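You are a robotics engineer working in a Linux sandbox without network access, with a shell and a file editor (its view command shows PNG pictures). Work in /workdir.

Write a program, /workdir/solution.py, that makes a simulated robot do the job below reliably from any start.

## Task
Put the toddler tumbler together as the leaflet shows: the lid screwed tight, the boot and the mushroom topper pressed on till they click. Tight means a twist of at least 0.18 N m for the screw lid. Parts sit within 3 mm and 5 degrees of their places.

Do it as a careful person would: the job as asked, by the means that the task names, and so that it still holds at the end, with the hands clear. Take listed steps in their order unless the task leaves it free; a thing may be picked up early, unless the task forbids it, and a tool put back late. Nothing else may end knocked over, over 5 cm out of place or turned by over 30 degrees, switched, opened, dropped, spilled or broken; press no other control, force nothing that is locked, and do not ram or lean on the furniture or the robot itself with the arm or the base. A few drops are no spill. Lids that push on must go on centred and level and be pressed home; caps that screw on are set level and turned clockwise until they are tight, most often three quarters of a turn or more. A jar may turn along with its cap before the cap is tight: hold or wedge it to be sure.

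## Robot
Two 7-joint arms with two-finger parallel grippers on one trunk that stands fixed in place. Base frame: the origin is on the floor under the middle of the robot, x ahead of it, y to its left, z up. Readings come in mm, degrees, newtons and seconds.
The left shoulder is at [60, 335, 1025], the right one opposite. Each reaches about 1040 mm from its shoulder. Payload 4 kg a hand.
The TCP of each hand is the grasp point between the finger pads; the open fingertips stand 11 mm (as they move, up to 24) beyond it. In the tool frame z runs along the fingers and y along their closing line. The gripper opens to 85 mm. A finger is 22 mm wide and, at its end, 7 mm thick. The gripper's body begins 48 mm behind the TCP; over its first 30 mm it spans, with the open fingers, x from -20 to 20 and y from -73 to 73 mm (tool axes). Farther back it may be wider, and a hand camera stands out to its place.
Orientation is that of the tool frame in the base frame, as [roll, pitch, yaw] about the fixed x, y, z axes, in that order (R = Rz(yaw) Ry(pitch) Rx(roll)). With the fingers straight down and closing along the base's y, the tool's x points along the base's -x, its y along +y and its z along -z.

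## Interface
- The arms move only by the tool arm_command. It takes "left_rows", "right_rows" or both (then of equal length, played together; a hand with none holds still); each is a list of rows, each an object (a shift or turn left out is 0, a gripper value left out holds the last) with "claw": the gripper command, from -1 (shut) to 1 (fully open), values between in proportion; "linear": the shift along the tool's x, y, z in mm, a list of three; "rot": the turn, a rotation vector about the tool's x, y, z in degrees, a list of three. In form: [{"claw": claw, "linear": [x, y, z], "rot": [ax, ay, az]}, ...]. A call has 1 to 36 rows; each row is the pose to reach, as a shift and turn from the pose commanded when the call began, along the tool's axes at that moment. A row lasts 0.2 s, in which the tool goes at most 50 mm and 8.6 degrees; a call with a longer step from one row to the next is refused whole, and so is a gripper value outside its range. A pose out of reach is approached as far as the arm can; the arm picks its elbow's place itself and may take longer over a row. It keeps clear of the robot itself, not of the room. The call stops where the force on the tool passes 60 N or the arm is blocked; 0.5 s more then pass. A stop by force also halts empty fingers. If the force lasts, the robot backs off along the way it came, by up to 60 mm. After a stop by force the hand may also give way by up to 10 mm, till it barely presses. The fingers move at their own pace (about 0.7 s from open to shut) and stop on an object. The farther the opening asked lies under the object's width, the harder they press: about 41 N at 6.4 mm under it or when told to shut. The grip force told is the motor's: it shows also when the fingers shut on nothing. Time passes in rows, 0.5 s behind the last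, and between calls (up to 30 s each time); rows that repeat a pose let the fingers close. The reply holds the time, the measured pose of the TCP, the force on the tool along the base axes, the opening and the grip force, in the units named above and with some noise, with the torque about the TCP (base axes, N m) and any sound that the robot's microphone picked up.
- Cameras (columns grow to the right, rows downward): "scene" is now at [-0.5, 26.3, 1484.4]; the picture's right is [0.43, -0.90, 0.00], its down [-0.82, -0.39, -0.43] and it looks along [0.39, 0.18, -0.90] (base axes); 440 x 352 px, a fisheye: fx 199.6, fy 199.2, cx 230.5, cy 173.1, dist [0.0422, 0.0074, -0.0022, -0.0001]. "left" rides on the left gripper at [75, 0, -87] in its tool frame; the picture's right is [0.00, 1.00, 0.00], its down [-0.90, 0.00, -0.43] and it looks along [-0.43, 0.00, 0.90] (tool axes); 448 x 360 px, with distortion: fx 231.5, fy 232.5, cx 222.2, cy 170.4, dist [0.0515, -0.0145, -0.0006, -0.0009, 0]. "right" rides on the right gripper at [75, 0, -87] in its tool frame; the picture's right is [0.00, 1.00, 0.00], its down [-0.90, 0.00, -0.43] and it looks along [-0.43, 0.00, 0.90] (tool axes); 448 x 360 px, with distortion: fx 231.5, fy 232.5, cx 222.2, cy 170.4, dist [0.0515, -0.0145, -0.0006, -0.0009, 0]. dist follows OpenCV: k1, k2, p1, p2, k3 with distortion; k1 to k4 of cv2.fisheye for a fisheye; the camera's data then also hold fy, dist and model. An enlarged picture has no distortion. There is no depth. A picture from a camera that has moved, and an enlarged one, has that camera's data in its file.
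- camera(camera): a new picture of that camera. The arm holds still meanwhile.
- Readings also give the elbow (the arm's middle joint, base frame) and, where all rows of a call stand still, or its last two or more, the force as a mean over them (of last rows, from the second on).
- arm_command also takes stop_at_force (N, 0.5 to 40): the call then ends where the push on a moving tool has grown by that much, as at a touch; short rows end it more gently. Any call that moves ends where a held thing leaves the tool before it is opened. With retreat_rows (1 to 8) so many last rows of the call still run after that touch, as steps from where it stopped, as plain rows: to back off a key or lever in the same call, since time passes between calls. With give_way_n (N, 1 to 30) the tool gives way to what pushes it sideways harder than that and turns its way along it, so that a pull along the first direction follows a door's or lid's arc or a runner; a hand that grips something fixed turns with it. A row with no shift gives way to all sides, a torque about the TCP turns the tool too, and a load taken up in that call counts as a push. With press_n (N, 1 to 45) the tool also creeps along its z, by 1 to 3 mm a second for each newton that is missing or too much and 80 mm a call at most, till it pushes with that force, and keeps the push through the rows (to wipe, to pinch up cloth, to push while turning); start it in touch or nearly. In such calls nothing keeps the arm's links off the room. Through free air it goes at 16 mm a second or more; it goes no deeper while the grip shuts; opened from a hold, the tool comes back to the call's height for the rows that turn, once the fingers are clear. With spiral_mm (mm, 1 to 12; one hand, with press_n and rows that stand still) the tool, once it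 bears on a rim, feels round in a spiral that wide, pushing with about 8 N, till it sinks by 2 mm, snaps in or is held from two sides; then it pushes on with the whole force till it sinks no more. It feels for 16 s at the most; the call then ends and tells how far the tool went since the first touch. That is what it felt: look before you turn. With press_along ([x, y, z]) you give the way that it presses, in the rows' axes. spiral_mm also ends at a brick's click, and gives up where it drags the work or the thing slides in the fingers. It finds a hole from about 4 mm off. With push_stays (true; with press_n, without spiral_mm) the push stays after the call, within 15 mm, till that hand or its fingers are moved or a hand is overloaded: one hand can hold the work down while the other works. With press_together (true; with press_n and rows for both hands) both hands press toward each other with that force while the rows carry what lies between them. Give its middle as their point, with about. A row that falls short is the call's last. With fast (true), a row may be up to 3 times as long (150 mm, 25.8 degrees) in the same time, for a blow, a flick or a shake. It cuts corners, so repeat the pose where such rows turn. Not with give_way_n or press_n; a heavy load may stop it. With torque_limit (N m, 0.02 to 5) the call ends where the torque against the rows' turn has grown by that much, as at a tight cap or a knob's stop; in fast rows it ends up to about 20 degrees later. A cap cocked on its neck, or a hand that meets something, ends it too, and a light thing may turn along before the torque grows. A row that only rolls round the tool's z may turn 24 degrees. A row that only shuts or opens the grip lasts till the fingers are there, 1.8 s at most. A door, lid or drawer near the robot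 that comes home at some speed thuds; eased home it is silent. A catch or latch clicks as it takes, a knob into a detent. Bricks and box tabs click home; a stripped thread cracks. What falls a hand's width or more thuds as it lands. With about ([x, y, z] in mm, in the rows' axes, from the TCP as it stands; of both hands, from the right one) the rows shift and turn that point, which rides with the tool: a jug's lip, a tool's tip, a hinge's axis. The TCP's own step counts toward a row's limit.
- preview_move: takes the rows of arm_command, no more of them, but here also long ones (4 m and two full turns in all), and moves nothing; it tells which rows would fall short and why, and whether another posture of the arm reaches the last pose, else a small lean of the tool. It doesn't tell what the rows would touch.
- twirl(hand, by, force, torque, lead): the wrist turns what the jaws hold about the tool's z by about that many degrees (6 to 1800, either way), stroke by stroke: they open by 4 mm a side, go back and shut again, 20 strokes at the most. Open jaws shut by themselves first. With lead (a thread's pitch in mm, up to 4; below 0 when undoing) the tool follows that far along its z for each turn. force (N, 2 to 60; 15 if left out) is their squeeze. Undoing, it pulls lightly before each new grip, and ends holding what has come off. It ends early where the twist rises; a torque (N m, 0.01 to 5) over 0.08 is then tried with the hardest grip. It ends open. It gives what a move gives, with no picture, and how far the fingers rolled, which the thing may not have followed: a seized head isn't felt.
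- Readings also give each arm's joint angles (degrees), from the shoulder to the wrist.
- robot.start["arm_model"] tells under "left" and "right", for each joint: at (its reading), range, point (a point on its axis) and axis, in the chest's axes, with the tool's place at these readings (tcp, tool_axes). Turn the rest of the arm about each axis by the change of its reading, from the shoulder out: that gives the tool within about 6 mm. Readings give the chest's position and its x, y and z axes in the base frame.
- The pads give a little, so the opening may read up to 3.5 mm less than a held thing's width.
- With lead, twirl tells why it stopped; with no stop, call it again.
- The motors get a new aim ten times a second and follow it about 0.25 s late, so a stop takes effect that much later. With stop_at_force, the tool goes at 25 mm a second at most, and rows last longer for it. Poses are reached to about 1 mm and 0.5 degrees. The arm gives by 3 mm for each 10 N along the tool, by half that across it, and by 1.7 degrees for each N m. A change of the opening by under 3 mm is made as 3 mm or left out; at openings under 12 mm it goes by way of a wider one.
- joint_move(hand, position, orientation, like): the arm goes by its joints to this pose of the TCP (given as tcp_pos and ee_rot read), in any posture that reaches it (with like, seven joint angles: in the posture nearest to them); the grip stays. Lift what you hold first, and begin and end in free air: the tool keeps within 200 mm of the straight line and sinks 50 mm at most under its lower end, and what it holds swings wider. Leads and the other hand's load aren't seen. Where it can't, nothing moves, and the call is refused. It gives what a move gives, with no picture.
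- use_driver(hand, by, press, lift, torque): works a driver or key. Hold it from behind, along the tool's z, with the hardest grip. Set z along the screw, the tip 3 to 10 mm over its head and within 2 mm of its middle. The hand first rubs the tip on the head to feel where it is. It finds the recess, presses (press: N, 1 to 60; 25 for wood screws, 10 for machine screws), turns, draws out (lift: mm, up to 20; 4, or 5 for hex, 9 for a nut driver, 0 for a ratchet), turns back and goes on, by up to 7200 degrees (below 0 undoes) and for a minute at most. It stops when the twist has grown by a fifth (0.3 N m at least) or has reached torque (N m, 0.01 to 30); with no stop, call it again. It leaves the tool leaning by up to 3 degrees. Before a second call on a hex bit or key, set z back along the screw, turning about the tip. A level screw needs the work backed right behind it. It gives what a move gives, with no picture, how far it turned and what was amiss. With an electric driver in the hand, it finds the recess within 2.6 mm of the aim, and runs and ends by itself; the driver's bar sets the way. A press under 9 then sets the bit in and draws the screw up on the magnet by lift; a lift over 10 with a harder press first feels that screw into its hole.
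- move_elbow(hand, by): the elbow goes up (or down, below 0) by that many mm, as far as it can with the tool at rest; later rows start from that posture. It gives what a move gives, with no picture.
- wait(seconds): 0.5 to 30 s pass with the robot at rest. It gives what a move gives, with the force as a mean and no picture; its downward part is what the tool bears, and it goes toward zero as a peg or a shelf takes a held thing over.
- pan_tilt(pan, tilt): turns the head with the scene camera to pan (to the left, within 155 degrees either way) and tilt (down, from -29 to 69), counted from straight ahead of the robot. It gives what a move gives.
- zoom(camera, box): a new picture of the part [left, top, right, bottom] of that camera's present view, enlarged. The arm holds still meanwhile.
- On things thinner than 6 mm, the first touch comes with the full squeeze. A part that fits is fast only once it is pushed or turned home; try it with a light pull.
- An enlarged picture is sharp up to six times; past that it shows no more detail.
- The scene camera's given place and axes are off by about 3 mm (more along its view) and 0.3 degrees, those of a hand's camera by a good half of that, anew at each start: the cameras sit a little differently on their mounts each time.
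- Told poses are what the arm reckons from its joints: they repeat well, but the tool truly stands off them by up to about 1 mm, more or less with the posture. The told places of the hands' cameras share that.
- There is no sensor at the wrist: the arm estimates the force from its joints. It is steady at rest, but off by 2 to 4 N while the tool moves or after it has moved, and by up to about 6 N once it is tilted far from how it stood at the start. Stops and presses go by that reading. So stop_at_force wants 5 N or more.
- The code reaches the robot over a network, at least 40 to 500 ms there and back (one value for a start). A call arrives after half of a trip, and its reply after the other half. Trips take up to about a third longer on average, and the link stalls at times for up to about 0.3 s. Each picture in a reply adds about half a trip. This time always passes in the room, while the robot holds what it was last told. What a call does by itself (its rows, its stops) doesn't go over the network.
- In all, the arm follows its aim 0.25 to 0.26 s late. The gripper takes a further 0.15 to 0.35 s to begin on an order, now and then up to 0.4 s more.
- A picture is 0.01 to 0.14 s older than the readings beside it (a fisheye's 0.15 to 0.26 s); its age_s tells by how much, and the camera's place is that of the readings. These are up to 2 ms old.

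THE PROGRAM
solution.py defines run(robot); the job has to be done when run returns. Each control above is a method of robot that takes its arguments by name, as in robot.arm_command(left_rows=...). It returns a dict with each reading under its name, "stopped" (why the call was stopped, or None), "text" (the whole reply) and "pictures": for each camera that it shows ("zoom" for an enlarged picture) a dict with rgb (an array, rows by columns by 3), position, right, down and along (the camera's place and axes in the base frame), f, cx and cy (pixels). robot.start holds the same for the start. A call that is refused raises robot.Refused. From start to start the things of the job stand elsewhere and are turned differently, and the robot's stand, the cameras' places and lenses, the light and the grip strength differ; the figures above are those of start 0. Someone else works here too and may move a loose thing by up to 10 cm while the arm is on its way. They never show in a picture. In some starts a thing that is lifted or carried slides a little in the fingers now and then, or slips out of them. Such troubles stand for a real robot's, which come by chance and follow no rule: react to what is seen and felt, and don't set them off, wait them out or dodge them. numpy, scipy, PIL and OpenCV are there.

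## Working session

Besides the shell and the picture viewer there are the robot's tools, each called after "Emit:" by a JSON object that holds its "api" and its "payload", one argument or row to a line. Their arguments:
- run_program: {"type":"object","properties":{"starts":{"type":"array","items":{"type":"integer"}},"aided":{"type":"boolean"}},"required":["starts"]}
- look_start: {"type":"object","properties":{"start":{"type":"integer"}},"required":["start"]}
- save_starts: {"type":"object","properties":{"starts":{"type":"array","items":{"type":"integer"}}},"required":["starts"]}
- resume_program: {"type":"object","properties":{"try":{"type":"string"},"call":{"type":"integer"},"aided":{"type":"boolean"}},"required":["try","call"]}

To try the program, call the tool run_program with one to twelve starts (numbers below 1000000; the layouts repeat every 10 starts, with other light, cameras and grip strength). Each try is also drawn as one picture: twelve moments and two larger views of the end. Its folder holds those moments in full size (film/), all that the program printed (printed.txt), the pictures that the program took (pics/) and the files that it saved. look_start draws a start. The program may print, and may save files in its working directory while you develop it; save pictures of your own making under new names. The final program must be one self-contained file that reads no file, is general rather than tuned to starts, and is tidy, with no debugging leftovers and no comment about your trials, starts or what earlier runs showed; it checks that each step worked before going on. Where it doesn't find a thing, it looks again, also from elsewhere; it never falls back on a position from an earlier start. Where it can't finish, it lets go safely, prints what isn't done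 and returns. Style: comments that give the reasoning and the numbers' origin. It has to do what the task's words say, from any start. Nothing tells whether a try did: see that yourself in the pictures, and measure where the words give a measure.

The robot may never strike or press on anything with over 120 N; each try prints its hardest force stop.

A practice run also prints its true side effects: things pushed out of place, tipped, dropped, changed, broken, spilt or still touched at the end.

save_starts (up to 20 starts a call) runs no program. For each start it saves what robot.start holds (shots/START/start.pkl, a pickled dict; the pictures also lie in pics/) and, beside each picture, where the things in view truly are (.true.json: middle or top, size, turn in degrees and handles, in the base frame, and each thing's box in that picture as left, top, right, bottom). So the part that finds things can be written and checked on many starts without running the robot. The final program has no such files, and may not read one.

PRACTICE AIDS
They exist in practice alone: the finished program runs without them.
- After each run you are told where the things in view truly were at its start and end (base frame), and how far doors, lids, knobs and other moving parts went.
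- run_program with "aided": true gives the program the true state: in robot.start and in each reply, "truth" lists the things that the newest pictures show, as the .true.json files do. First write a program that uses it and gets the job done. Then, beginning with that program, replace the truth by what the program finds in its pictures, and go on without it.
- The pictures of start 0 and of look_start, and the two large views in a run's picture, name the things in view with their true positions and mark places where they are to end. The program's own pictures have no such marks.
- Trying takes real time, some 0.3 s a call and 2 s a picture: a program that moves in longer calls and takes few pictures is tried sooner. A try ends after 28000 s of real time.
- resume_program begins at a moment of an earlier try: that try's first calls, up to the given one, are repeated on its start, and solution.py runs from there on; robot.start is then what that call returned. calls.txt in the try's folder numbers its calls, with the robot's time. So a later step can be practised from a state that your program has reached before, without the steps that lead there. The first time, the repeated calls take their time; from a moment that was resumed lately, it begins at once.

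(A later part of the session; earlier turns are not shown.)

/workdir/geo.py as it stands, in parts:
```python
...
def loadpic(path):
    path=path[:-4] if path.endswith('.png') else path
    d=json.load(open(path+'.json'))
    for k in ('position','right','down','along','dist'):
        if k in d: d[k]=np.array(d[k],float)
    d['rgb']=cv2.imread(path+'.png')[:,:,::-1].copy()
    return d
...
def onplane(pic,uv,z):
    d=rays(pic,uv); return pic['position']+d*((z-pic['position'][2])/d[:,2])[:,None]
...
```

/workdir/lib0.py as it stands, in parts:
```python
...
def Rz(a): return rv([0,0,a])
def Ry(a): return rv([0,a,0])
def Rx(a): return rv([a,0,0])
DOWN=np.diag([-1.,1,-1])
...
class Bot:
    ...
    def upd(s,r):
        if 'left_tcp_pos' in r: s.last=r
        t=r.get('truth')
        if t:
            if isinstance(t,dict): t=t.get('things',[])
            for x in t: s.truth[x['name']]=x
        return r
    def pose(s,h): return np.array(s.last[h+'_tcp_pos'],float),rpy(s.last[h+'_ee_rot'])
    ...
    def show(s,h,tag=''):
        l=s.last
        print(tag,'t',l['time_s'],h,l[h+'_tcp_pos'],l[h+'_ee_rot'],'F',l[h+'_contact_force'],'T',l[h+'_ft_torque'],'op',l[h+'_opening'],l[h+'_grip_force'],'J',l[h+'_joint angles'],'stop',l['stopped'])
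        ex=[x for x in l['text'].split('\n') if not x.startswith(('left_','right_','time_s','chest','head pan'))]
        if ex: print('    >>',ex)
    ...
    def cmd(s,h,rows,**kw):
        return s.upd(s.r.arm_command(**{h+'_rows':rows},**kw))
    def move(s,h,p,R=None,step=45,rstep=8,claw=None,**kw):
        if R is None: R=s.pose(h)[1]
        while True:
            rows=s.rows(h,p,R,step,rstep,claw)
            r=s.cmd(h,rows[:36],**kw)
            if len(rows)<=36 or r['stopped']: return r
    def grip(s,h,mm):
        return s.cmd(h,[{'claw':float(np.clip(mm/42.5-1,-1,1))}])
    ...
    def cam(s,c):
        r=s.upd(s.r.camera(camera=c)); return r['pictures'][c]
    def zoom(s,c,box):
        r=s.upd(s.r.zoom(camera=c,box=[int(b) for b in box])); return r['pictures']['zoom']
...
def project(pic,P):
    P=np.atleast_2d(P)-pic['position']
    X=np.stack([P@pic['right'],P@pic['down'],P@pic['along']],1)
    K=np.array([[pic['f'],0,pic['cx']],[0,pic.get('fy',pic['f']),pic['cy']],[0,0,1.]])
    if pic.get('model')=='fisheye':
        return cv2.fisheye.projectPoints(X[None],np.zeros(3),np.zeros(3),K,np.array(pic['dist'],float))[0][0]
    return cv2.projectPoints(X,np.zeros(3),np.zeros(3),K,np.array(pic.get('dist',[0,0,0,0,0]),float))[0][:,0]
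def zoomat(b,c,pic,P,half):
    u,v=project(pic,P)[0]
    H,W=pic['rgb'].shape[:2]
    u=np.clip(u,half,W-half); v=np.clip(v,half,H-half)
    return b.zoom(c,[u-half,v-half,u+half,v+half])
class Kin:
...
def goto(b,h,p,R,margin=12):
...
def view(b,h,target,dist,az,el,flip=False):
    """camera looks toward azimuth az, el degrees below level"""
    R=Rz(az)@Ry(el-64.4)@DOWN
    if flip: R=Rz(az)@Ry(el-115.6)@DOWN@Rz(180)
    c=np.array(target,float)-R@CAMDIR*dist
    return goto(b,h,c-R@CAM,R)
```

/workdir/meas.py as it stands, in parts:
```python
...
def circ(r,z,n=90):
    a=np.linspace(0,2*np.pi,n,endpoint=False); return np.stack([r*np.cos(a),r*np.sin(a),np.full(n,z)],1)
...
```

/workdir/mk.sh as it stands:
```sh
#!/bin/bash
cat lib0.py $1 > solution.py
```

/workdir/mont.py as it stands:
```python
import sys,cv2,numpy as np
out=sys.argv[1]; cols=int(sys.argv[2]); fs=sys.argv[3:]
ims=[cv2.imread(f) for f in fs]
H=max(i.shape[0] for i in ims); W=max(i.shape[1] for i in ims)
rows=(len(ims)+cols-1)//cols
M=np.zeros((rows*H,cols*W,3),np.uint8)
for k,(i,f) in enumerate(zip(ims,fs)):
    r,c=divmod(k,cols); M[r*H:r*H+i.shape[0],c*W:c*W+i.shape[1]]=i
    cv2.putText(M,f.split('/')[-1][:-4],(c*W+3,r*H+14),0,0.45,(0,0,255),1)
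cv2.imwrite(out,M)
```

View /tmp/a.png

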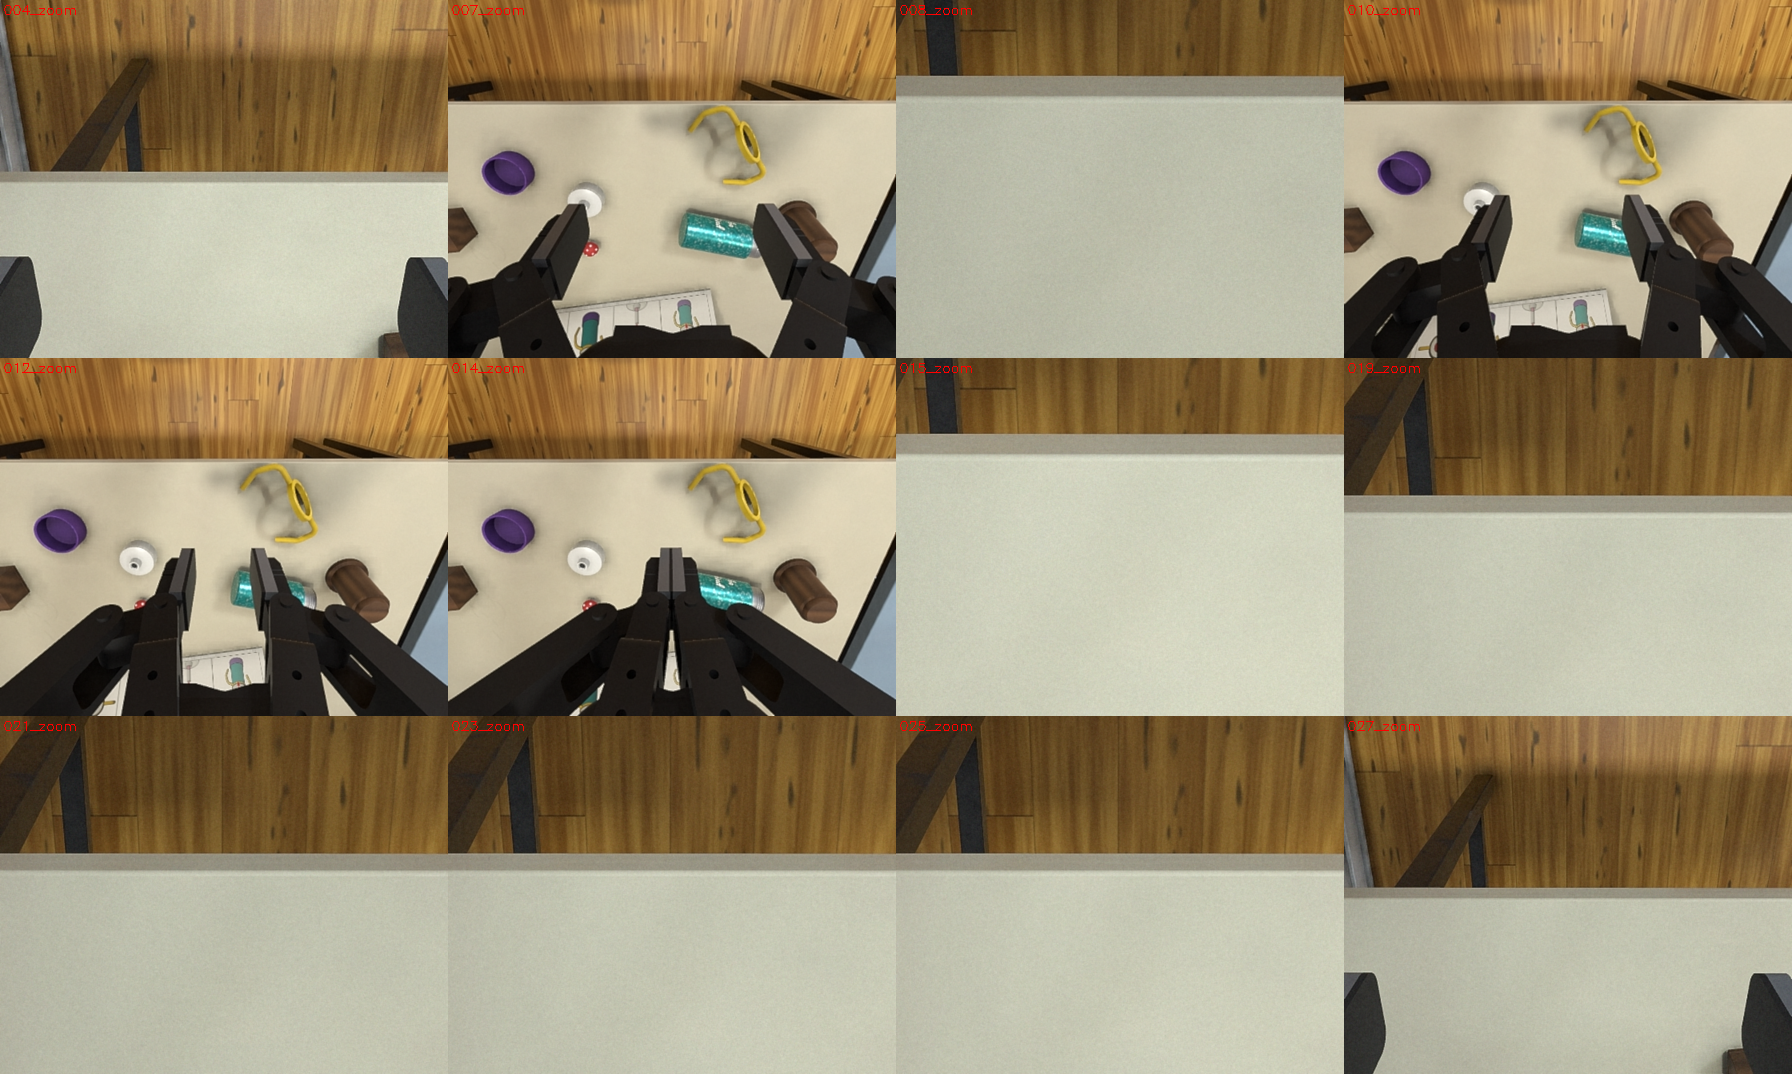

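View /tmp/b.png

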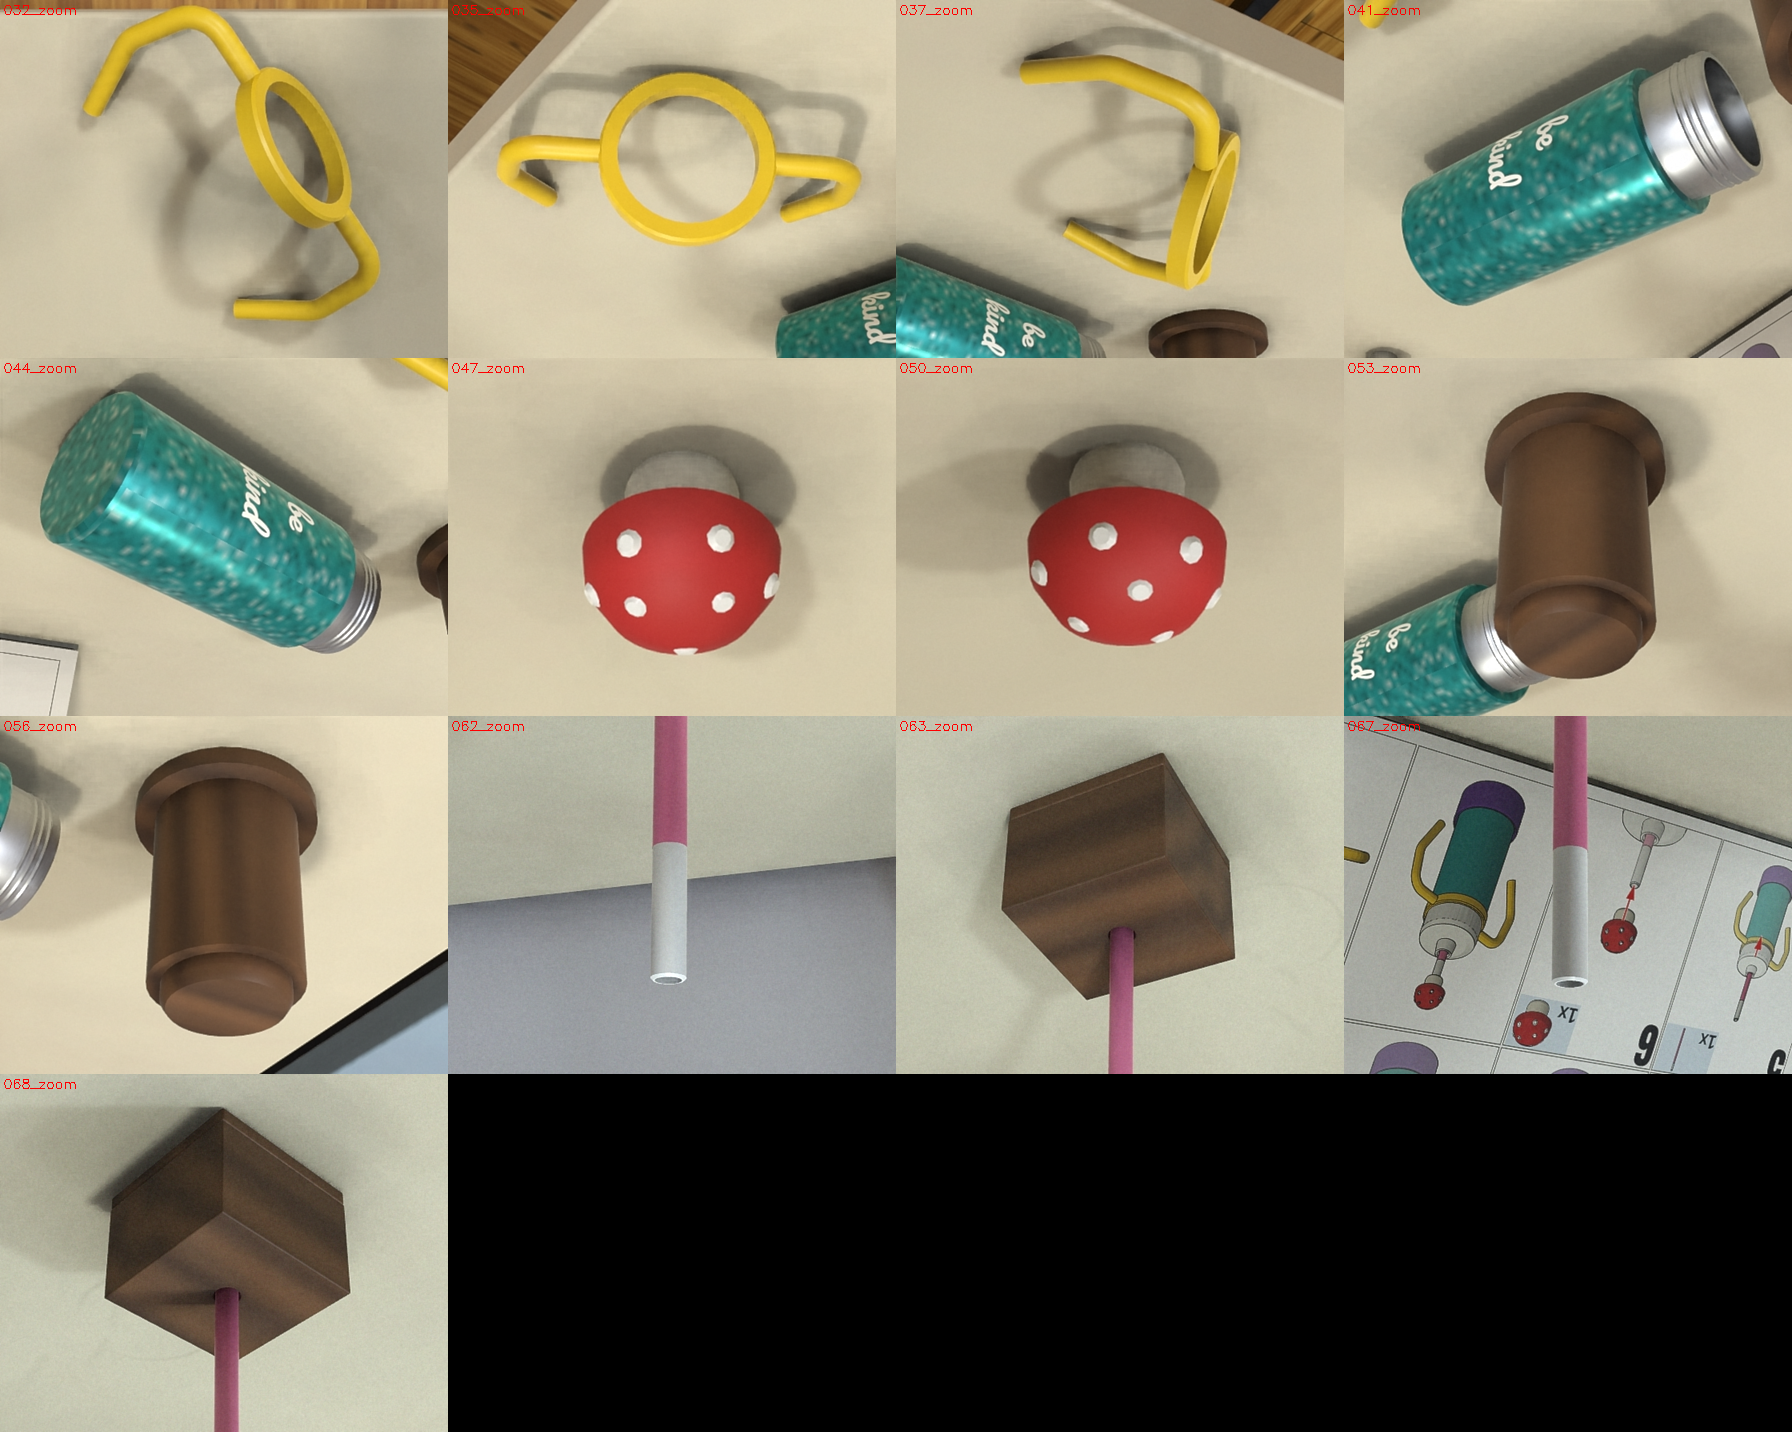

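```bash
cd /workdir; cat > shape_fit.py <<'E'
from meas import *
from scipy.optimize import least_squares
from scipy.ndimage import gaussian_filter,map_coordinates
np.set_printoptions(precision=2)
def chroma(p):
    g=gaussian_filter(p['rgb'].astype(float),(.7,.7,0))+6
    return np.log(g[...,0]/g[...,1]),np.log(g[...,2]/g[...,1])
def boundary(p,mask,hull=False):
    m=cv2.morphologyEx(mask.astype(np.uint8),cv2.MORPH_OPEN,np.ones((3,3)))
    n,lab,st,_=cv2.connectedComponentsWithStats(m); m=(lab==1+st[1:,4].argmax()).astype(np.uint8)
    cs=cv2.findContours(m,cv2.RETR_EXTERNAL if hull else cv2.RETR_LIST,cv2.CHAIN_APPROX_NONE)[0]
    g=gaussian_filter(p['rgb'].astype(float),(.7,.7,0)); out=[]
    for c in cs:
        c=c[:,0].astype(float)
        if len(c)<60: continue
        t=np.roll(c,-4,0)-np.roll(c,4,0); n=np.stack([t[:,1],-t[:,0]],1); n/=np.linalg.norm(n,axis=1)[:,None]+1e-9
        s=np.arange(-3,3.01,.2); q=c[:,None]+n[:,None]*s[None,:,None]
        v=np.stack([map_coordinates(g[...,k],[q[...,1],q[...,0]],order=3) for k in range(3)],-1)
        j=np.linalg.norm(np.gradient(v,axis=1),axis=2).argmax(1)
        e=q[np.arange(len(q)),j][(j>0)&(j<len(s)-1)][::4]; out.append(e)
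    e=np.vstack(out); H,W=m.shape
    return e[(e[:,0]>4)&(e[:,1]>4)&(e[:,0]<W-5)&(e[:,1]<H-5)]
def sdist(p,pieces,e):
    d=[]
    for P in pieces:
        uv=project(p,P); h=uv[cv2.convexHull(uv.astype(np.float32),returnPoints=False)[:,0]]
        a=h; bb=np.roll(h,-1,0)-h; r=e[:,None]-a; t=np.clip((r*bb).sum(2)/((bb*bb).sum(1)+1e-12),0,1)
        dd=np.linalg.norm(r-t[...,None]*bb,axis=2).min(1); cr=bb[:,0]*r[...,1]-bb[:,1]*r[...,0]
        d.append(np.where((cr>=0).all(1)|(cr<=0).all(1),-dd,dd))
    return np.min(d,0)
def draw(p,pieces):
    im=np.clip(p['rgb'][:,:,::-1]*(200/np.percentile(p['rgb'],98)),0,255).astype(np.uint8).copy()
    for P in pieces:
        cv2.polylines(im,[np.round(cv2.convexHull(project(p,P).astype(np.float32))*16).astype(np.int32)],True,(255,0,0),1,cv2.LINE_AA,4)
    return im
E
cat > /tmp/r.py <<'E'
import sys; sys.path.insert(0,'/workdir')
from shape_fit import *
P=[loadpic(f'runs/006_start5/pics/{n:03d}_zoom') for n in (32,35,37)]
E=[]
for p in P:
    a,b=chroma(p); E.append(boundary(p,(b<-.75)&(a<.3)&(p['rgb'][...,0]>150)))
sph=np.array([[np.cos(a)*np.cos(e),np.sin(a)*np.cos(e),np.sin(e)] for e in np.radians(np.arange(-75,76,15)) for a in np.radians(np.arange(0,360,15))]+[[0,0,1],[0,0,-1]])
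def model(x):
    Ro,Ri,h,rr=x[6:10]; pl=np.vstack([[Ro-2,x[10]],x[11:].reshape(-1,2)]); out=[]
    a=np.radians(np.arange(0,361,7.5))
    for k in range(0,48,2): out.append(np.array([[r*np.cos(t),r*np.sin(t),z] for t in a[k:k+3] for r in (Ro,Ri) for z in (-h/2,h/2)]))
    for s in (1,-1):
        Q=np.stack([pl[:,0]*s,0*pl[:,0],pl[:,1]],1)
        for i in range(len(Q)-1):
            u=(Q[i+1]-Q[i]); u/=np.linalg.norm(u); c=circ(rr,0,32); D=c[:,:1]*[0,1,0]+c[:,1:2]*np.cross(u,[0,1,0])
            out.append(np.vstack([Q[i]+(D if i==0 else sph*rr),Q[i+1]+(D if i==len(Q)-2 else sph*rr)]))
    R=Rz(x[3])@Rx(x[4])@Rz(x[5])
    return [o@R.T+x[:3] for o in out]
c=onplane(P[1],[[238,157]],770)[0]; print(c,onplane(P[0],[[293,147]],770))
x=np.r_[c,-146,67,0, 31,25,9,4.5,0, 54,0, 62,-5, 66,-38, 55,-70]
for fr,fs in ((range(6),8),(range(19),3),(range(19),.7)):
    fr=list(fr)
    def res(y):
        z=x.copy(); z[fr]=y; m=model(z); return np.concatenate([sdist(p,m,e) for p,e in zip(P,E)])
    o=least_squares(res,x[fr],loss='soft_l1' if fs>1 else 'cauchy',f_scale=fs,diff_step=None,max_nfev=20); x[fr]=o.x; print(x,np.median(abs(o.fun)))
cv2.imwrite('/tmp/a.png',np.hstack([draw(p,model(x)) for p in P]))
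E
time python3 /tmp/r.py
```

```text
[540.01 309.01 770.  ] [[538.75 307.77 770.  ]]
[ 539.52  309.94  770.51 -146.64   66.14    0.91   31.     25.      9.      4.5     0.     54.      0.     62.     -5.     66.    -38.     55.    -70.  ] 2.2723814936784805
[ 538.99  309.61  770.81 -146.39   66.75    0.17   30.48   24.57    6.98    3.8     0.19   53.51   -0.59   61.49   -7.47   66.12  -32.32   51.94  -65.83] 1.2150965807122671
[ 539.42  309.82  770.76 -146.86   66.27    0.47   30.49   24.36    6.97    4.04    0.01   53.24   -0.83   62.2    -7.7    66.65  -33.98   52.33  -66.23] 0.7577481972717957
real	0m19.652s
user	0m22.173s
sys	0m0.075s
```

View /tmp/a.png

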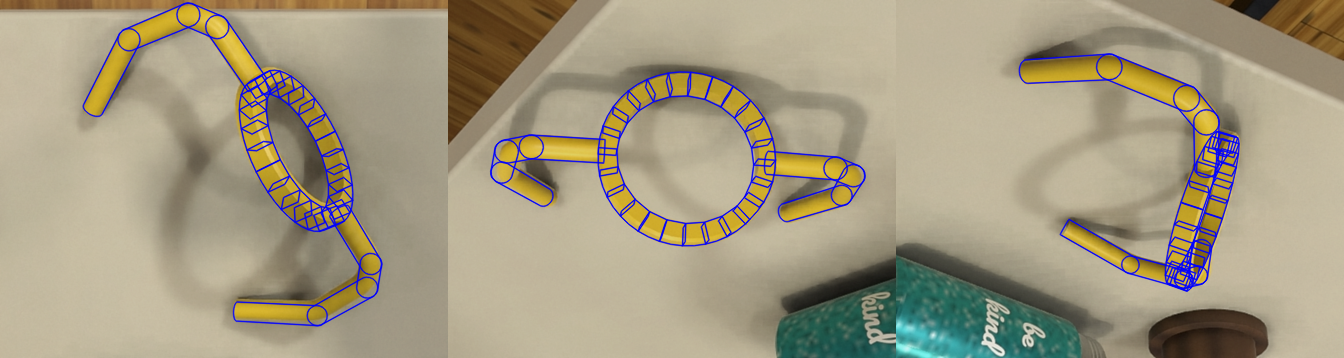

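```bash
cd /workdir; cat > /tmp/r2.py <<'E'
import sys; sys.path.insert(0,'/workdir')
src=open('/tmp/r.py').read().split('c=onplane')[0]; exec(src)
def shifted(P,d):
    out=[]
    for p in P:
        q=dict(p); q['position']=p['position']+d[0]*p['right']+d[1]*p['down']+d[2]*p['along']; out.append(q)
    return out
def solve(P,E,model,x,fr,stages=(3,.7),cam=True):
    x=np.array(x,float); d=np.zeros(3+2*len(P)); fr=list(fr)
    for fs in stages:
        def res(y):
            z=x.copy(); z[fr]=y[:len(fr)]; dd=y[len(fr):]; m=model(z)
            return np.concatenate([sdist(p,m,e+dd[3+2*k:5+2*k]) for k,(p,e) in enumerate(zip(shifted(P,dd[:3]),E))]+[dd[:3]*.5,dd[3:]*.5])
        o=least_squares(res,np.r_[x[fr],d],loss='soft_l1' if fs>1 else 'cauchy',f_scale=fs,max_nfev=20); x[fr]=o.x[:len(fr)]; d=o.x[len(fr):]
    print(x,'cam',d,np.median(abs(o.fun))); return x,shifted(P,d)
x=[539.4,309.8,770.8,-146.9,66.3,.4,31,24.4,7.5,4.1,0,52,-.5,58,-3.5,62.2,-9,66.6,-34,52.3,-66.2]
x,Q=solve(P,E,model,x,[0,1,2,3,4,5]+list(range(7,21)))
ims=[draw(p,model(x)) for p in Q]
# topper
P=[loadpic(f'runs/006_start5/pics/{n:03d}_zoom') for n in (47,50)]
E=[boundary(p,chroma(p)[0]>.6,True) for p in P]
def model(x): return [np.vstack([circ(r,z)+[x[0],x[1],740] for r,z in x[2:].reshape(-1,2)])]
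x,Q=solve(P,E,model,[750,53,14.5,12,13.4,19,9,25,3,27],[0,1,3,4,5,6,7])
ims+=[draw(p,model(x)+[np.vstack([circ(9,0),circ(9,12)])+[x[0],x[1],740]]) for p in Q]
# tumbler
P=[loadpic(f'runs/006_start5/pics/{n:03d}_zoom') for n in (41,44)]
E=[boundary(p,cv2.morphologyEx((chroma(p)[0]<-.3).astype(np.uint8),cv2.MORPH_CLOSE,np.ones((9,9)))>0,True) for p in P]
def rev(x,prof): return np.vstack([circ(r,z-68) for r,z in prof])@(Rz(x[3])@Ry(90)).T+x[:3]
def model(x): return [rev(x,[(x[5],0),(x[4],2),(x[4],x[6]-1),(x[4]-1,x[6])])]
x,Q=solve(P,E,model,[709,286,769,76,29,27.5,110],[0,1,3,5,6])
ims+=[draw(p,model(x)+[rev(x,[(24,x[6]),(24,136)])]) for p in Q]
P=[loadpic(f'runs/006_start5/pics/{n:03d}_zoom') for n in (53,56)]
E=[boundary(p,chroma(p)[0]>.25,True) for p in P]
def model(x): return [np.vstack([circ(r,z) for r,z in pr])+[x[0],x[1],740] for pr in ([(36,0),(36,x[2])],[(x[3],0),(x[3],x[4])],[(x[5],0),(x[5],89)])]
x,Q=solve(P,E,model,[690,420,8,29,78,24],range(6))
ims+=[draw(p,model(x)) for p in Q]
cv2.imwrite('/tmp/a.png',np.vstack([np.hstack(ims[i:i+3]) for i in (0,3,6)]))
E
time python3 /tmp/r2.py
```

```text
[ 539.42  308.62  770.54 -145.96   66.82   -0.3    31.     24.81    7.05    4.1    -0.15   52.34   -0.47   59.09   -5.08   61.97  -10.3    66.15  -33.83
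   52.23  -66.22] cam [-1.13  0.1  -2.36  1.29  3.75  0.05  1.21 -0.82  0.42] 0.31007705452997525
[750.89  51.75  14.5   12.8   12.1   20.8   10.46  23.33   3.    27.  ] cam [-1.6  -0.76 -1.38 -0.09  0.18 -0.15 -0.69] 0.17408367862376298
[708.52 278.18 769.    76.1   29.    26.64 114.38] cam [-5.74 -2.77 -9.43  0.08  9.78 -0.45 -1.27] 0.6710476045561393
[707.13 412.2  -28.35  30.7   77.12  21.3 ] cam [  6.33 -92.32 -69.25  -0.65 200.11 -47.21 191.24] 3.9901818101230075
real	0m36.375s
user	0m39.001s
sys	0m0.124s
```

View /tmp/a.png

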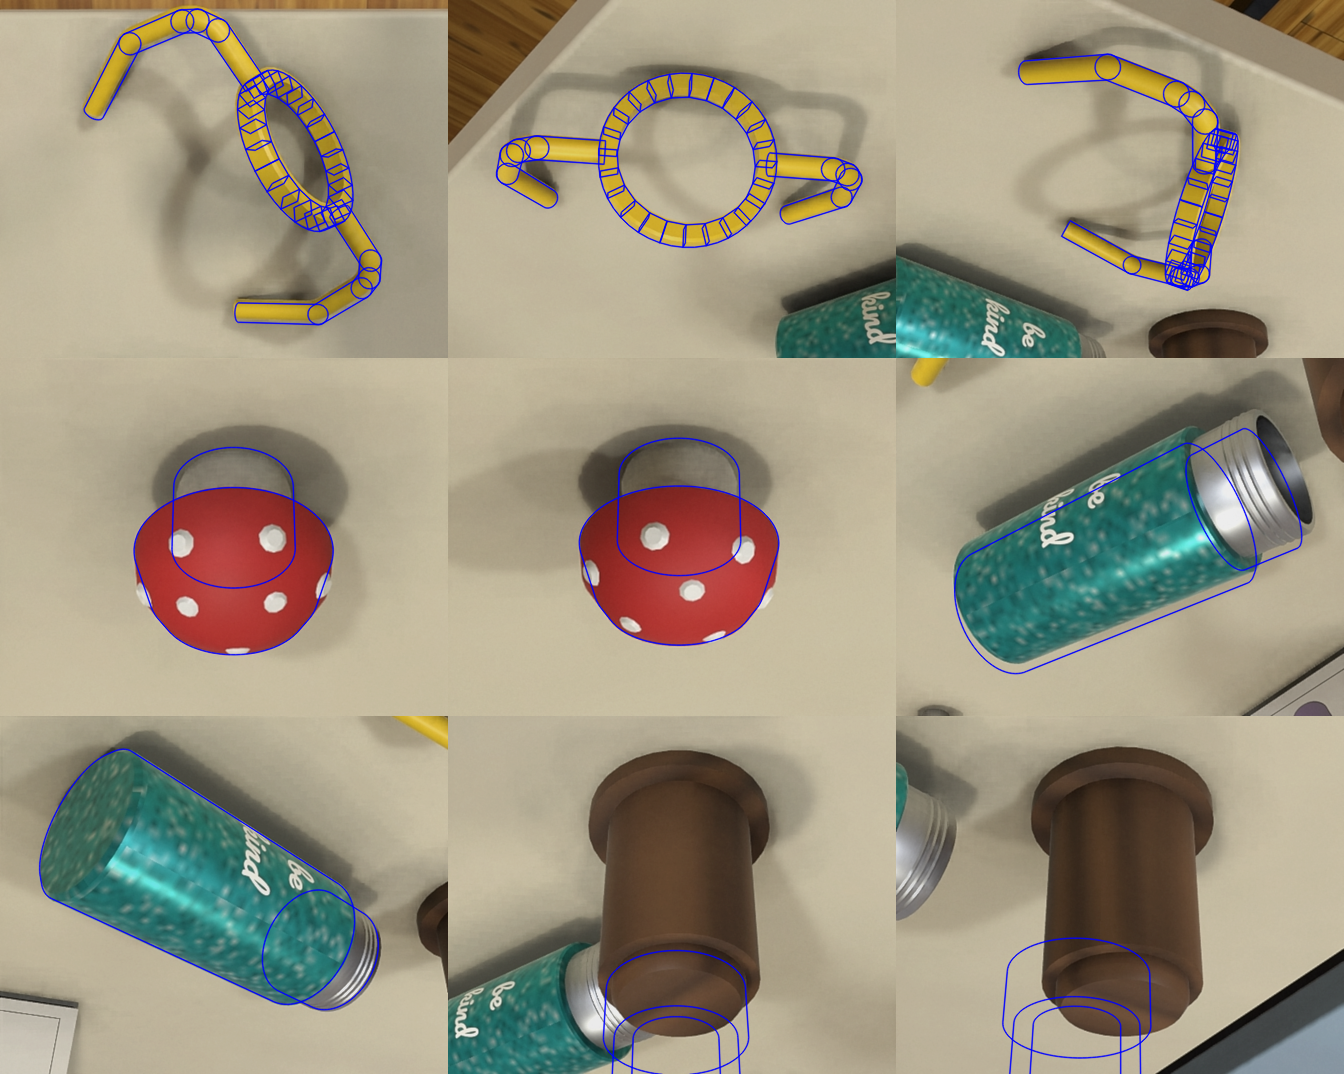

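```bash
cd /workdir
cat >> lib0.py <<'E'
def toolR(z,x):
    z=np.array(z,float); z/=np.linalg.norm(z); x=np.array(x,float); x-=z*(x@z); x/=np.linalg.norm(x)
    return np.stack([x,np.cross(z,x),z],1)
def hv(az,el=0): 
    a,e=np.radians([az,el]); return np.array([np.cos(a)*np.cos(e),np.sin(a)*np.cos(e),np.sin(e)])
def tr(b,*names):
    b.upd(b.r.camera(camera='scene'))
    for n in names:
        t=b.truth.get(n); print('   TRUE',n,t and {k:v for k,v in t.items() if k not in('name','size')})
def zat(b,c,P,half):
    pic=b.cam(c); return zoomat(b,c,pic,P,half)
def szoom(b,P,half):
    if not hasattr(b,'sp'): b.sp=b.cam('scene')
    return zoomat(b,'scene',b.sp,P,half)
E
cat > e4.py <<'E'
def run(robot):
    b=Bot(robot); h='left'
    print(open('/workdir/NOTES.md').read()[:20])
    b.upd(robot.pan_tilt(pan=5,tilt=50))
    goto(b,'right',[380,-500,1080],DOWN)
    goto(b,h,[560,150,1000],toolR(hv(-80,-20),[.6,0,.7])); b.show(h); szoom(b,[540,250,1040],60)
    goto(b,h,[560,150,1000],toolR(hv(-80,-20),[-.7,0,.7])); b.show(h); szoom(b,[540,250,1040],60)
    c=np.array([709,286,769.]); a=hv(76); beta=10
    R=Rz(76)@Ry(beta)@toolR([0,0,-1],[1,0,0]); g=c+a*10
    goto(b,h,g+[-30,0,200],R); b.move(h,g-R[:,2]*70,R); b.show(h)
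    b.move(h,g,R,stop_at_force=10); b.show(h); b.grip(h,0); b.show(h); b.zoom(h,[0,0,448,360])
    b.move(h,g+[0,0,130],R); b.show(h)
    R=toolR(hv(-35,-beta),[0,0,1]); s=np.array([593,-51,743+78.])
    goto(b,h,s+[0,60,130],R); b.show(h); b.move(h,s+[0,0,40],R); b.show(h); b.zoom(h,[0,0,448,360])
    view(b,'right',s+[0,0,-40],300,70,35); zat(b,'right',s+[0,0,-45],45); tr(b,'toddler tumbler','silicone boot')
    for off in (4,2.5,0):
        b.move(h,s+[0,0,32]+R[:,1]*off,R); b.show(h)
        b.move(h,s+[0,0,-10]+R[:,1]*off,R,step=3,stop_at_force=12); b.show(h,f'off{off}');zat(b,'right',s+[0,0,-45],45); tr(b,'toddler tumbler','silicone boot')
        if b.pose(h)[0][2]<s[2]+15: break
        b.move(h,b.pose(h)[0]+[0,0,12],R)
    for f in (15,25,35,45):
        b.cmd(h,[{}]*8,press_n=f,press_along=(R.T@[0,0,-1]).tolist()); b.show(h,f'press{f}')
    zat(b,'right',s+[0,0,-45],45); tr(b,'toddler tumbler','silicone boot')
    b.move(h,b.pose(h)[0]+[0,0,8],R); b.grip(h,85); b.move(h,b.pose(h)[0]-R[:,2]*70,R); zat(b,'right',s+[0,0,0],70); tr(b,'toddler tumbler','silicone boot')
E
./mk.sh e4.py
```

```text
(no output)
```

Emit:
{"api": "run_program", "payload": {
  "starts": [5],
  "aided": true
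}}

```text
start 5: the program ran to its end; ended at 75 s after 50 calls; force stops 0; side effects: none; picture: runs/007_start5/film.png
truly, at the start (base frame, mm): silicone boot middle [593.0, -51.0, 754.0], turned -89.0 degrees; handle ring middle [555.0, 283.0, 757.0], turned -146.0 degrees; drinking straw middle [700.0, -189.0, 840.0], turned -83.0 degrees; toddler tumbler middle [709.0, 286.0, 769.0], turned 76.0 degrees; screw lid middle [646.0, 60.0, 757.0], turned 110.0 degrees; mushroom topper middle [750.0, 53.0, 753.0], turned 45.0 degrees; straw holder middle [700.0, -189.0, 763.0], turned -83.0 degrees
truly, at the end (base frame, mm): silicone boot middle [593.0, -52.0, 754.0], turned -90.0 degrees; handle ring middle [555.0, 283.0, 757.0], turned -146.0 degrees; drinking straw middle [700.0, -189.0, 840.0], turned -83.0 degrees; toddler tumbler middle [593.0, -52.0, 813.0], turned 139.0 degrees; screw lid middle [646.0, 60.0, 757.0], turned 110.0 degrees; mushroom topper middle [750.0, 53.0, 753.0], turned 45.0 degrees; straw holder middle [700.0, -189.0, 763.0], turned -83.0 degrees
6, -50.1, 853.2] [179.1, -80.5, -34.0] F [-4.2, 1.8, -4.6] T [-0.36, -0.72, 0.14] op 57.7 48.7 J [18.0, 66.8, -23.6, 121.0, 3.1, -84.5, 22.1] stop None
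    >> ["left joints allow a turn about the tool's z of: [280.0, -290.0]"]
off0 t 61.8 left [592.9, -51.8, 823.1] [-178.6, -80.2, -36.3] F [-2.1, 2.2, -3.2] T [-0.45, -0.63, -0.09] op 57.7 48.5 J [19.0, 71.1, -22.2, 119.0, 4.2, -86.5, 22.1] stop stopped in row 15 (left hand): the force on the tool changed by as much as was asked; the commanded pose now lies on the row's line, as far along as the tool got
    >> ["left joints allow a turn about the tool's z of: [280.0, -280.0]", "stopped in row 15 (left hand): the force on the tool changed by as much as was asked; the commanded pose now lies on the row's line, as far along as the tool got"]
   TRUE toddler tumbler {'centre': [592.0, -52.0, 813.0], 'yaw': 145.0, 'tilt': 0, 'foot_top_z': [745.0, 882.0]}
   TRUE silicone boot {'centre': [592.0, -52.0, 754.0], 'yaw': -89.0, 'tilt': 0, 'foot_top_z': [740.0, 768.0]}
press15 t 64.4 left [593.0, -51.8, 822.9] [-178.6, -80.7, -36.3] F [-5.4, 4.9, 13.7] T [-0.28, -0.3, -0.12] op 57.7 48.8 J [19.0, 71.5, -22.0, 118.8, 4.6, -87.0, 22.0] stop None
    >> ["left joints allow a turn about the tool's z of: [280.0, -280.0]"]
press25 t 66.6 left [594.3, -52.6, 822.1] [-179.0, -81.4, -35.8] F [-6.1, 7.1, 22.0] T [-0.52, -0.49, -0.21] op 57.7 48.7 J [19.1, 72.1, -21.9, 118.3, 4.9, -87.9, 21.9] stop None
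    >> ["left joints allow a turn about the tool's z of: [270.0, -280.0]"]
press35 t 68.8 left [596.3, -53.9, 808.1] [-179.2, -81.8, -35.4] F [-6.5, 6.8, 30.9] T [-0.04, 0.02, -0.03] op 57.7 48.1 J [19.6, 74.5, -21.3, 116.6, 5.5, -89.1, 21.7] stop None
    >> ["left joints allow a turn about the tool's z of: [270.0, -280.0]", 'heard: snap']
press45 t 71.0 left [598.0, -55.2, 785.4] [-179.0, -82.3, -35.6] F [-8.7, 8.8, 38.7] T [-0.39, -0.37, -0.1] op 57.0 48.0 J [20.0, 78.0, -20.3, 114.0, 6.8, -90.4, 21.4] stop None
    >> ["left joints allow a turn about the tool's z of: [260.0, -270.0]"]
   TRUE toddler tumbler {'centre': [593.0, -52.0, 812.0], 'yaw': 141.0, 'tilt': 0, 'foot_top_z': [744.0, 880.0]}
   TRUE silicone boot {'centre': [593.0, -52.0, 754.0], 'yaw': -90.0, 'tilt': 0, 'foot_top_z': [740.0, 768.0]}
   TRUE toddler tumbler {'centre': [593.0, -52.0, 813.0], 'yaw': 139.0, 'tilt': 0, 'foot_top_z': [745.0, 881.0]}
   TRUE silicone boot {'centre': [593.0, -52.0, 754.0], 'yaw': -90.0, 'tilt': 0, 'foot_top_z': [740.0, 768.0]}
```

```bash
cd /workdir; grep -v "joints allow" runs/007_start5/printed.txt | cut -c1-200 | head -28; Z=$(ls runs/007_start5/pics/*zoom.png);python3 mont.py /tmp/a.png 4 $Z
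```

```text
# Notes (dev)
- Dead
   planned [ -81.    43.1 -104.2   91.    42.1   99.   159.9]
   planned [-18.6  39.6  -7.7 102.  -71.9  72.4  98.4]
 t 9.2 left [560.3, 150.2, 999.4] [119.1, -45.5, -11.7] F [-2.7, 2.7, -1.1] T [-0.32, -0.22, 0.38] op 85.0 0.1 J [-19.3, 39.8, -8.8, 102.0, -71.5, 71.9, 98.2] stop None
   planned [-51.6  64.5 -72.  100.7 -17.4  36.8 146.4]
 t 13.2 left [559.6, 149.9, 1000.4] [-115.9, -38.6, -153.3] F [-4.2, 2.0, -2.2] T [-0.4, -0.16, 0.48] op 85.0 0.0 J [-51.8, 65.3, -73.0, 100.7, -15.5, 36.6, 144.9] stop None
   planned [ -16.8   57.2  -52.1   43.3 -148.4  -91.9   87.6]
 t 22.6 left [713.8, 307.3, 837.3] [-179.8, 10.0, 76.0] F [-4.3, 0.3, 1.7] T [-0.04, -0.78, 0.22] op 85.0 0.0 J [-17.1, 68.5, -51.4, 44.5, -142.8, -81.5, 89.0] stop None
 t 25.9 left [711.2, 296.0, 769.1] [-179.8, 9.9, 76.0] F [-1.0, -0.4, 1.6] T [0.01, -0.11, 0.27] op 85.0 0.1 J [-17.1, 72.9, -50.5, 49.0, -140.4, -73.9, 86.7] stop None
 t 27.8 left [711.4, 295.9, 769.5] [-179.9, 10.0, 76.1] F [-1.1, -0.6, 1.5] T [0.02, -0.12, 0.22] op 57.7 48.2 J [-17.2, 72.9, -50.5, 49.1, -140.4, -73.8, 86.7] stop None
 t 29.2 left [711.1, 296.0, 899.3] [-179.8, 10.0, 76.0] F [-0.3, 1.9, -1.3] T [-0.38, -0.11, 0.02] op 57.7 48.9 J [-15.1, 64.7, -52.2, 40.2, -144.4, -88.2, 88.7] stop None
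   planned [  7.7  50.  -26.5 130.3   5.6 -74.5  20. ]
 t 37.6 left [593.0, 9.2, 950.9] [179.8, -79.8, -34.9] F [-2.5, 3.7, -3.4] T [-0.19, -0.42, -0.33] op 57.7 48.3 J [7.8, 49.7, -26.1, 130.3, 5.7, -74.1, 19.5] stop None
 t 38.8 left [593.2, -51.8, 860.6] [179.6, -80.3, -34.5] F [-3.0, 2.1, -3.9] T [-0.35, -0.44, 0.07] op 57.7 48.6 J [17.7, 65.8, -24.5, 121.3, 2.3, -83.6, 22.7] stop None
   planned [ -6.   29.1  -9.7 103.3 145.2 -41.8  93. ]
   TRUE toddler tumbler {'centre': [592.0, -52.0, 851.0], 'yaw': 145.0, 'tilt': 0, 'foot_top_z': [783.0, 919.0]}
   TRUE silicone boot {'centre': [593.0, -51.0, 754.0], 'yaw': -89.0, 'tilt': 0, 'foot_top_z': [740.0, 768.0]}
 t 50.0 left [590.9, -53.6, 853.2] [-178.6, -80.0, -36.2] F [-3.0, 4.9, -4.7] T [-0.7, -0.63, -0.46] op 57.7 48.8 J [18.3, 66.6, -24.3, 121.1, 2.0, -84.1, 23.0] stop None
off4 t 52.0 left [591.2, -55.0, 845.5] [-179.3, -80.1, -35.6] F [-1.0, 2.7, -3.5] T [-0.44, -0.5, -0.4] op 57.7 48.8 J [18.6, 67.8, -23.9, 120.5, 2.5, -84.7, 22.7] stop stopped in row 7 (left hand): t
   TRUE toddler tumbler {'centre': [590.0, -55.0, 836.0], 'yaw': 145.0, 'tilt': 1, 'foot_top_z': [768.0, 904.0]}
   TRUE silicone boot {'centre': [593.0, -51.0, 754.0], 'yaw': -90.0, 'tilt': 0, 'foot_top_z': [740.0, 768.0]}
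 t 54.2 left [591.8, -52.7, 852.8] [-179.3, -80.0, -36.1] F [-3.5, 2.2, -4.0] T [-0.36, -0.54, 0.01] op 57.7 48.8 J [18.0, 66.6, -23.8, 121.1, 3.2, -83.7, 22.5] stop None
off2.5 t 56.2 left [592.8, -52.4, 842.5] [179.7, -79.8, -35.1] F [-1.6, 4.5, -3.7] T [-0.43, -0.64, -0.42] op 57.7 48.2 J [18.1, 67.9, -23.3, 120.3, 3.7, -84.0, 22.2] stop stopped in row 7 (left hand)
   TRUE toddler tumbler {'centre': [592.0, -53.0, 833.0], 'yaw': 144.0, 'tilt': 1, 'foot_top_z': [764.0, 901.0]}
   TRUE silicone boot {'centre': [592.0, -52.0, 755.0], 'yaw': -89.0, 'tilt': 2, 'foot_top_z': [740.0, 770.0]}
 t 58.2 left [593.6, -50.1, 853.2] [179.1, -80.5, -34.0] F [-4.2, 1.8, -4.6] T [-0.36, -0.72, 0.14] op 57.7 48.7 J [18.0, 66.8, -23.6, 121.0, 3.1, -84.5, 22.1] stop None
off0 t 61.8 left [592.9, -51.8, 823.1] [-178.6, -80.2, -36.3] F [-2.1, 2.2, -3.2] T [-0.45, -0.63, -0.09] op 57.7 48.5 J [19.0, 71.1, -22.2, 119.0, 4.2, -86.5, 22.1] stop stopped in row 15 (left hand)
```

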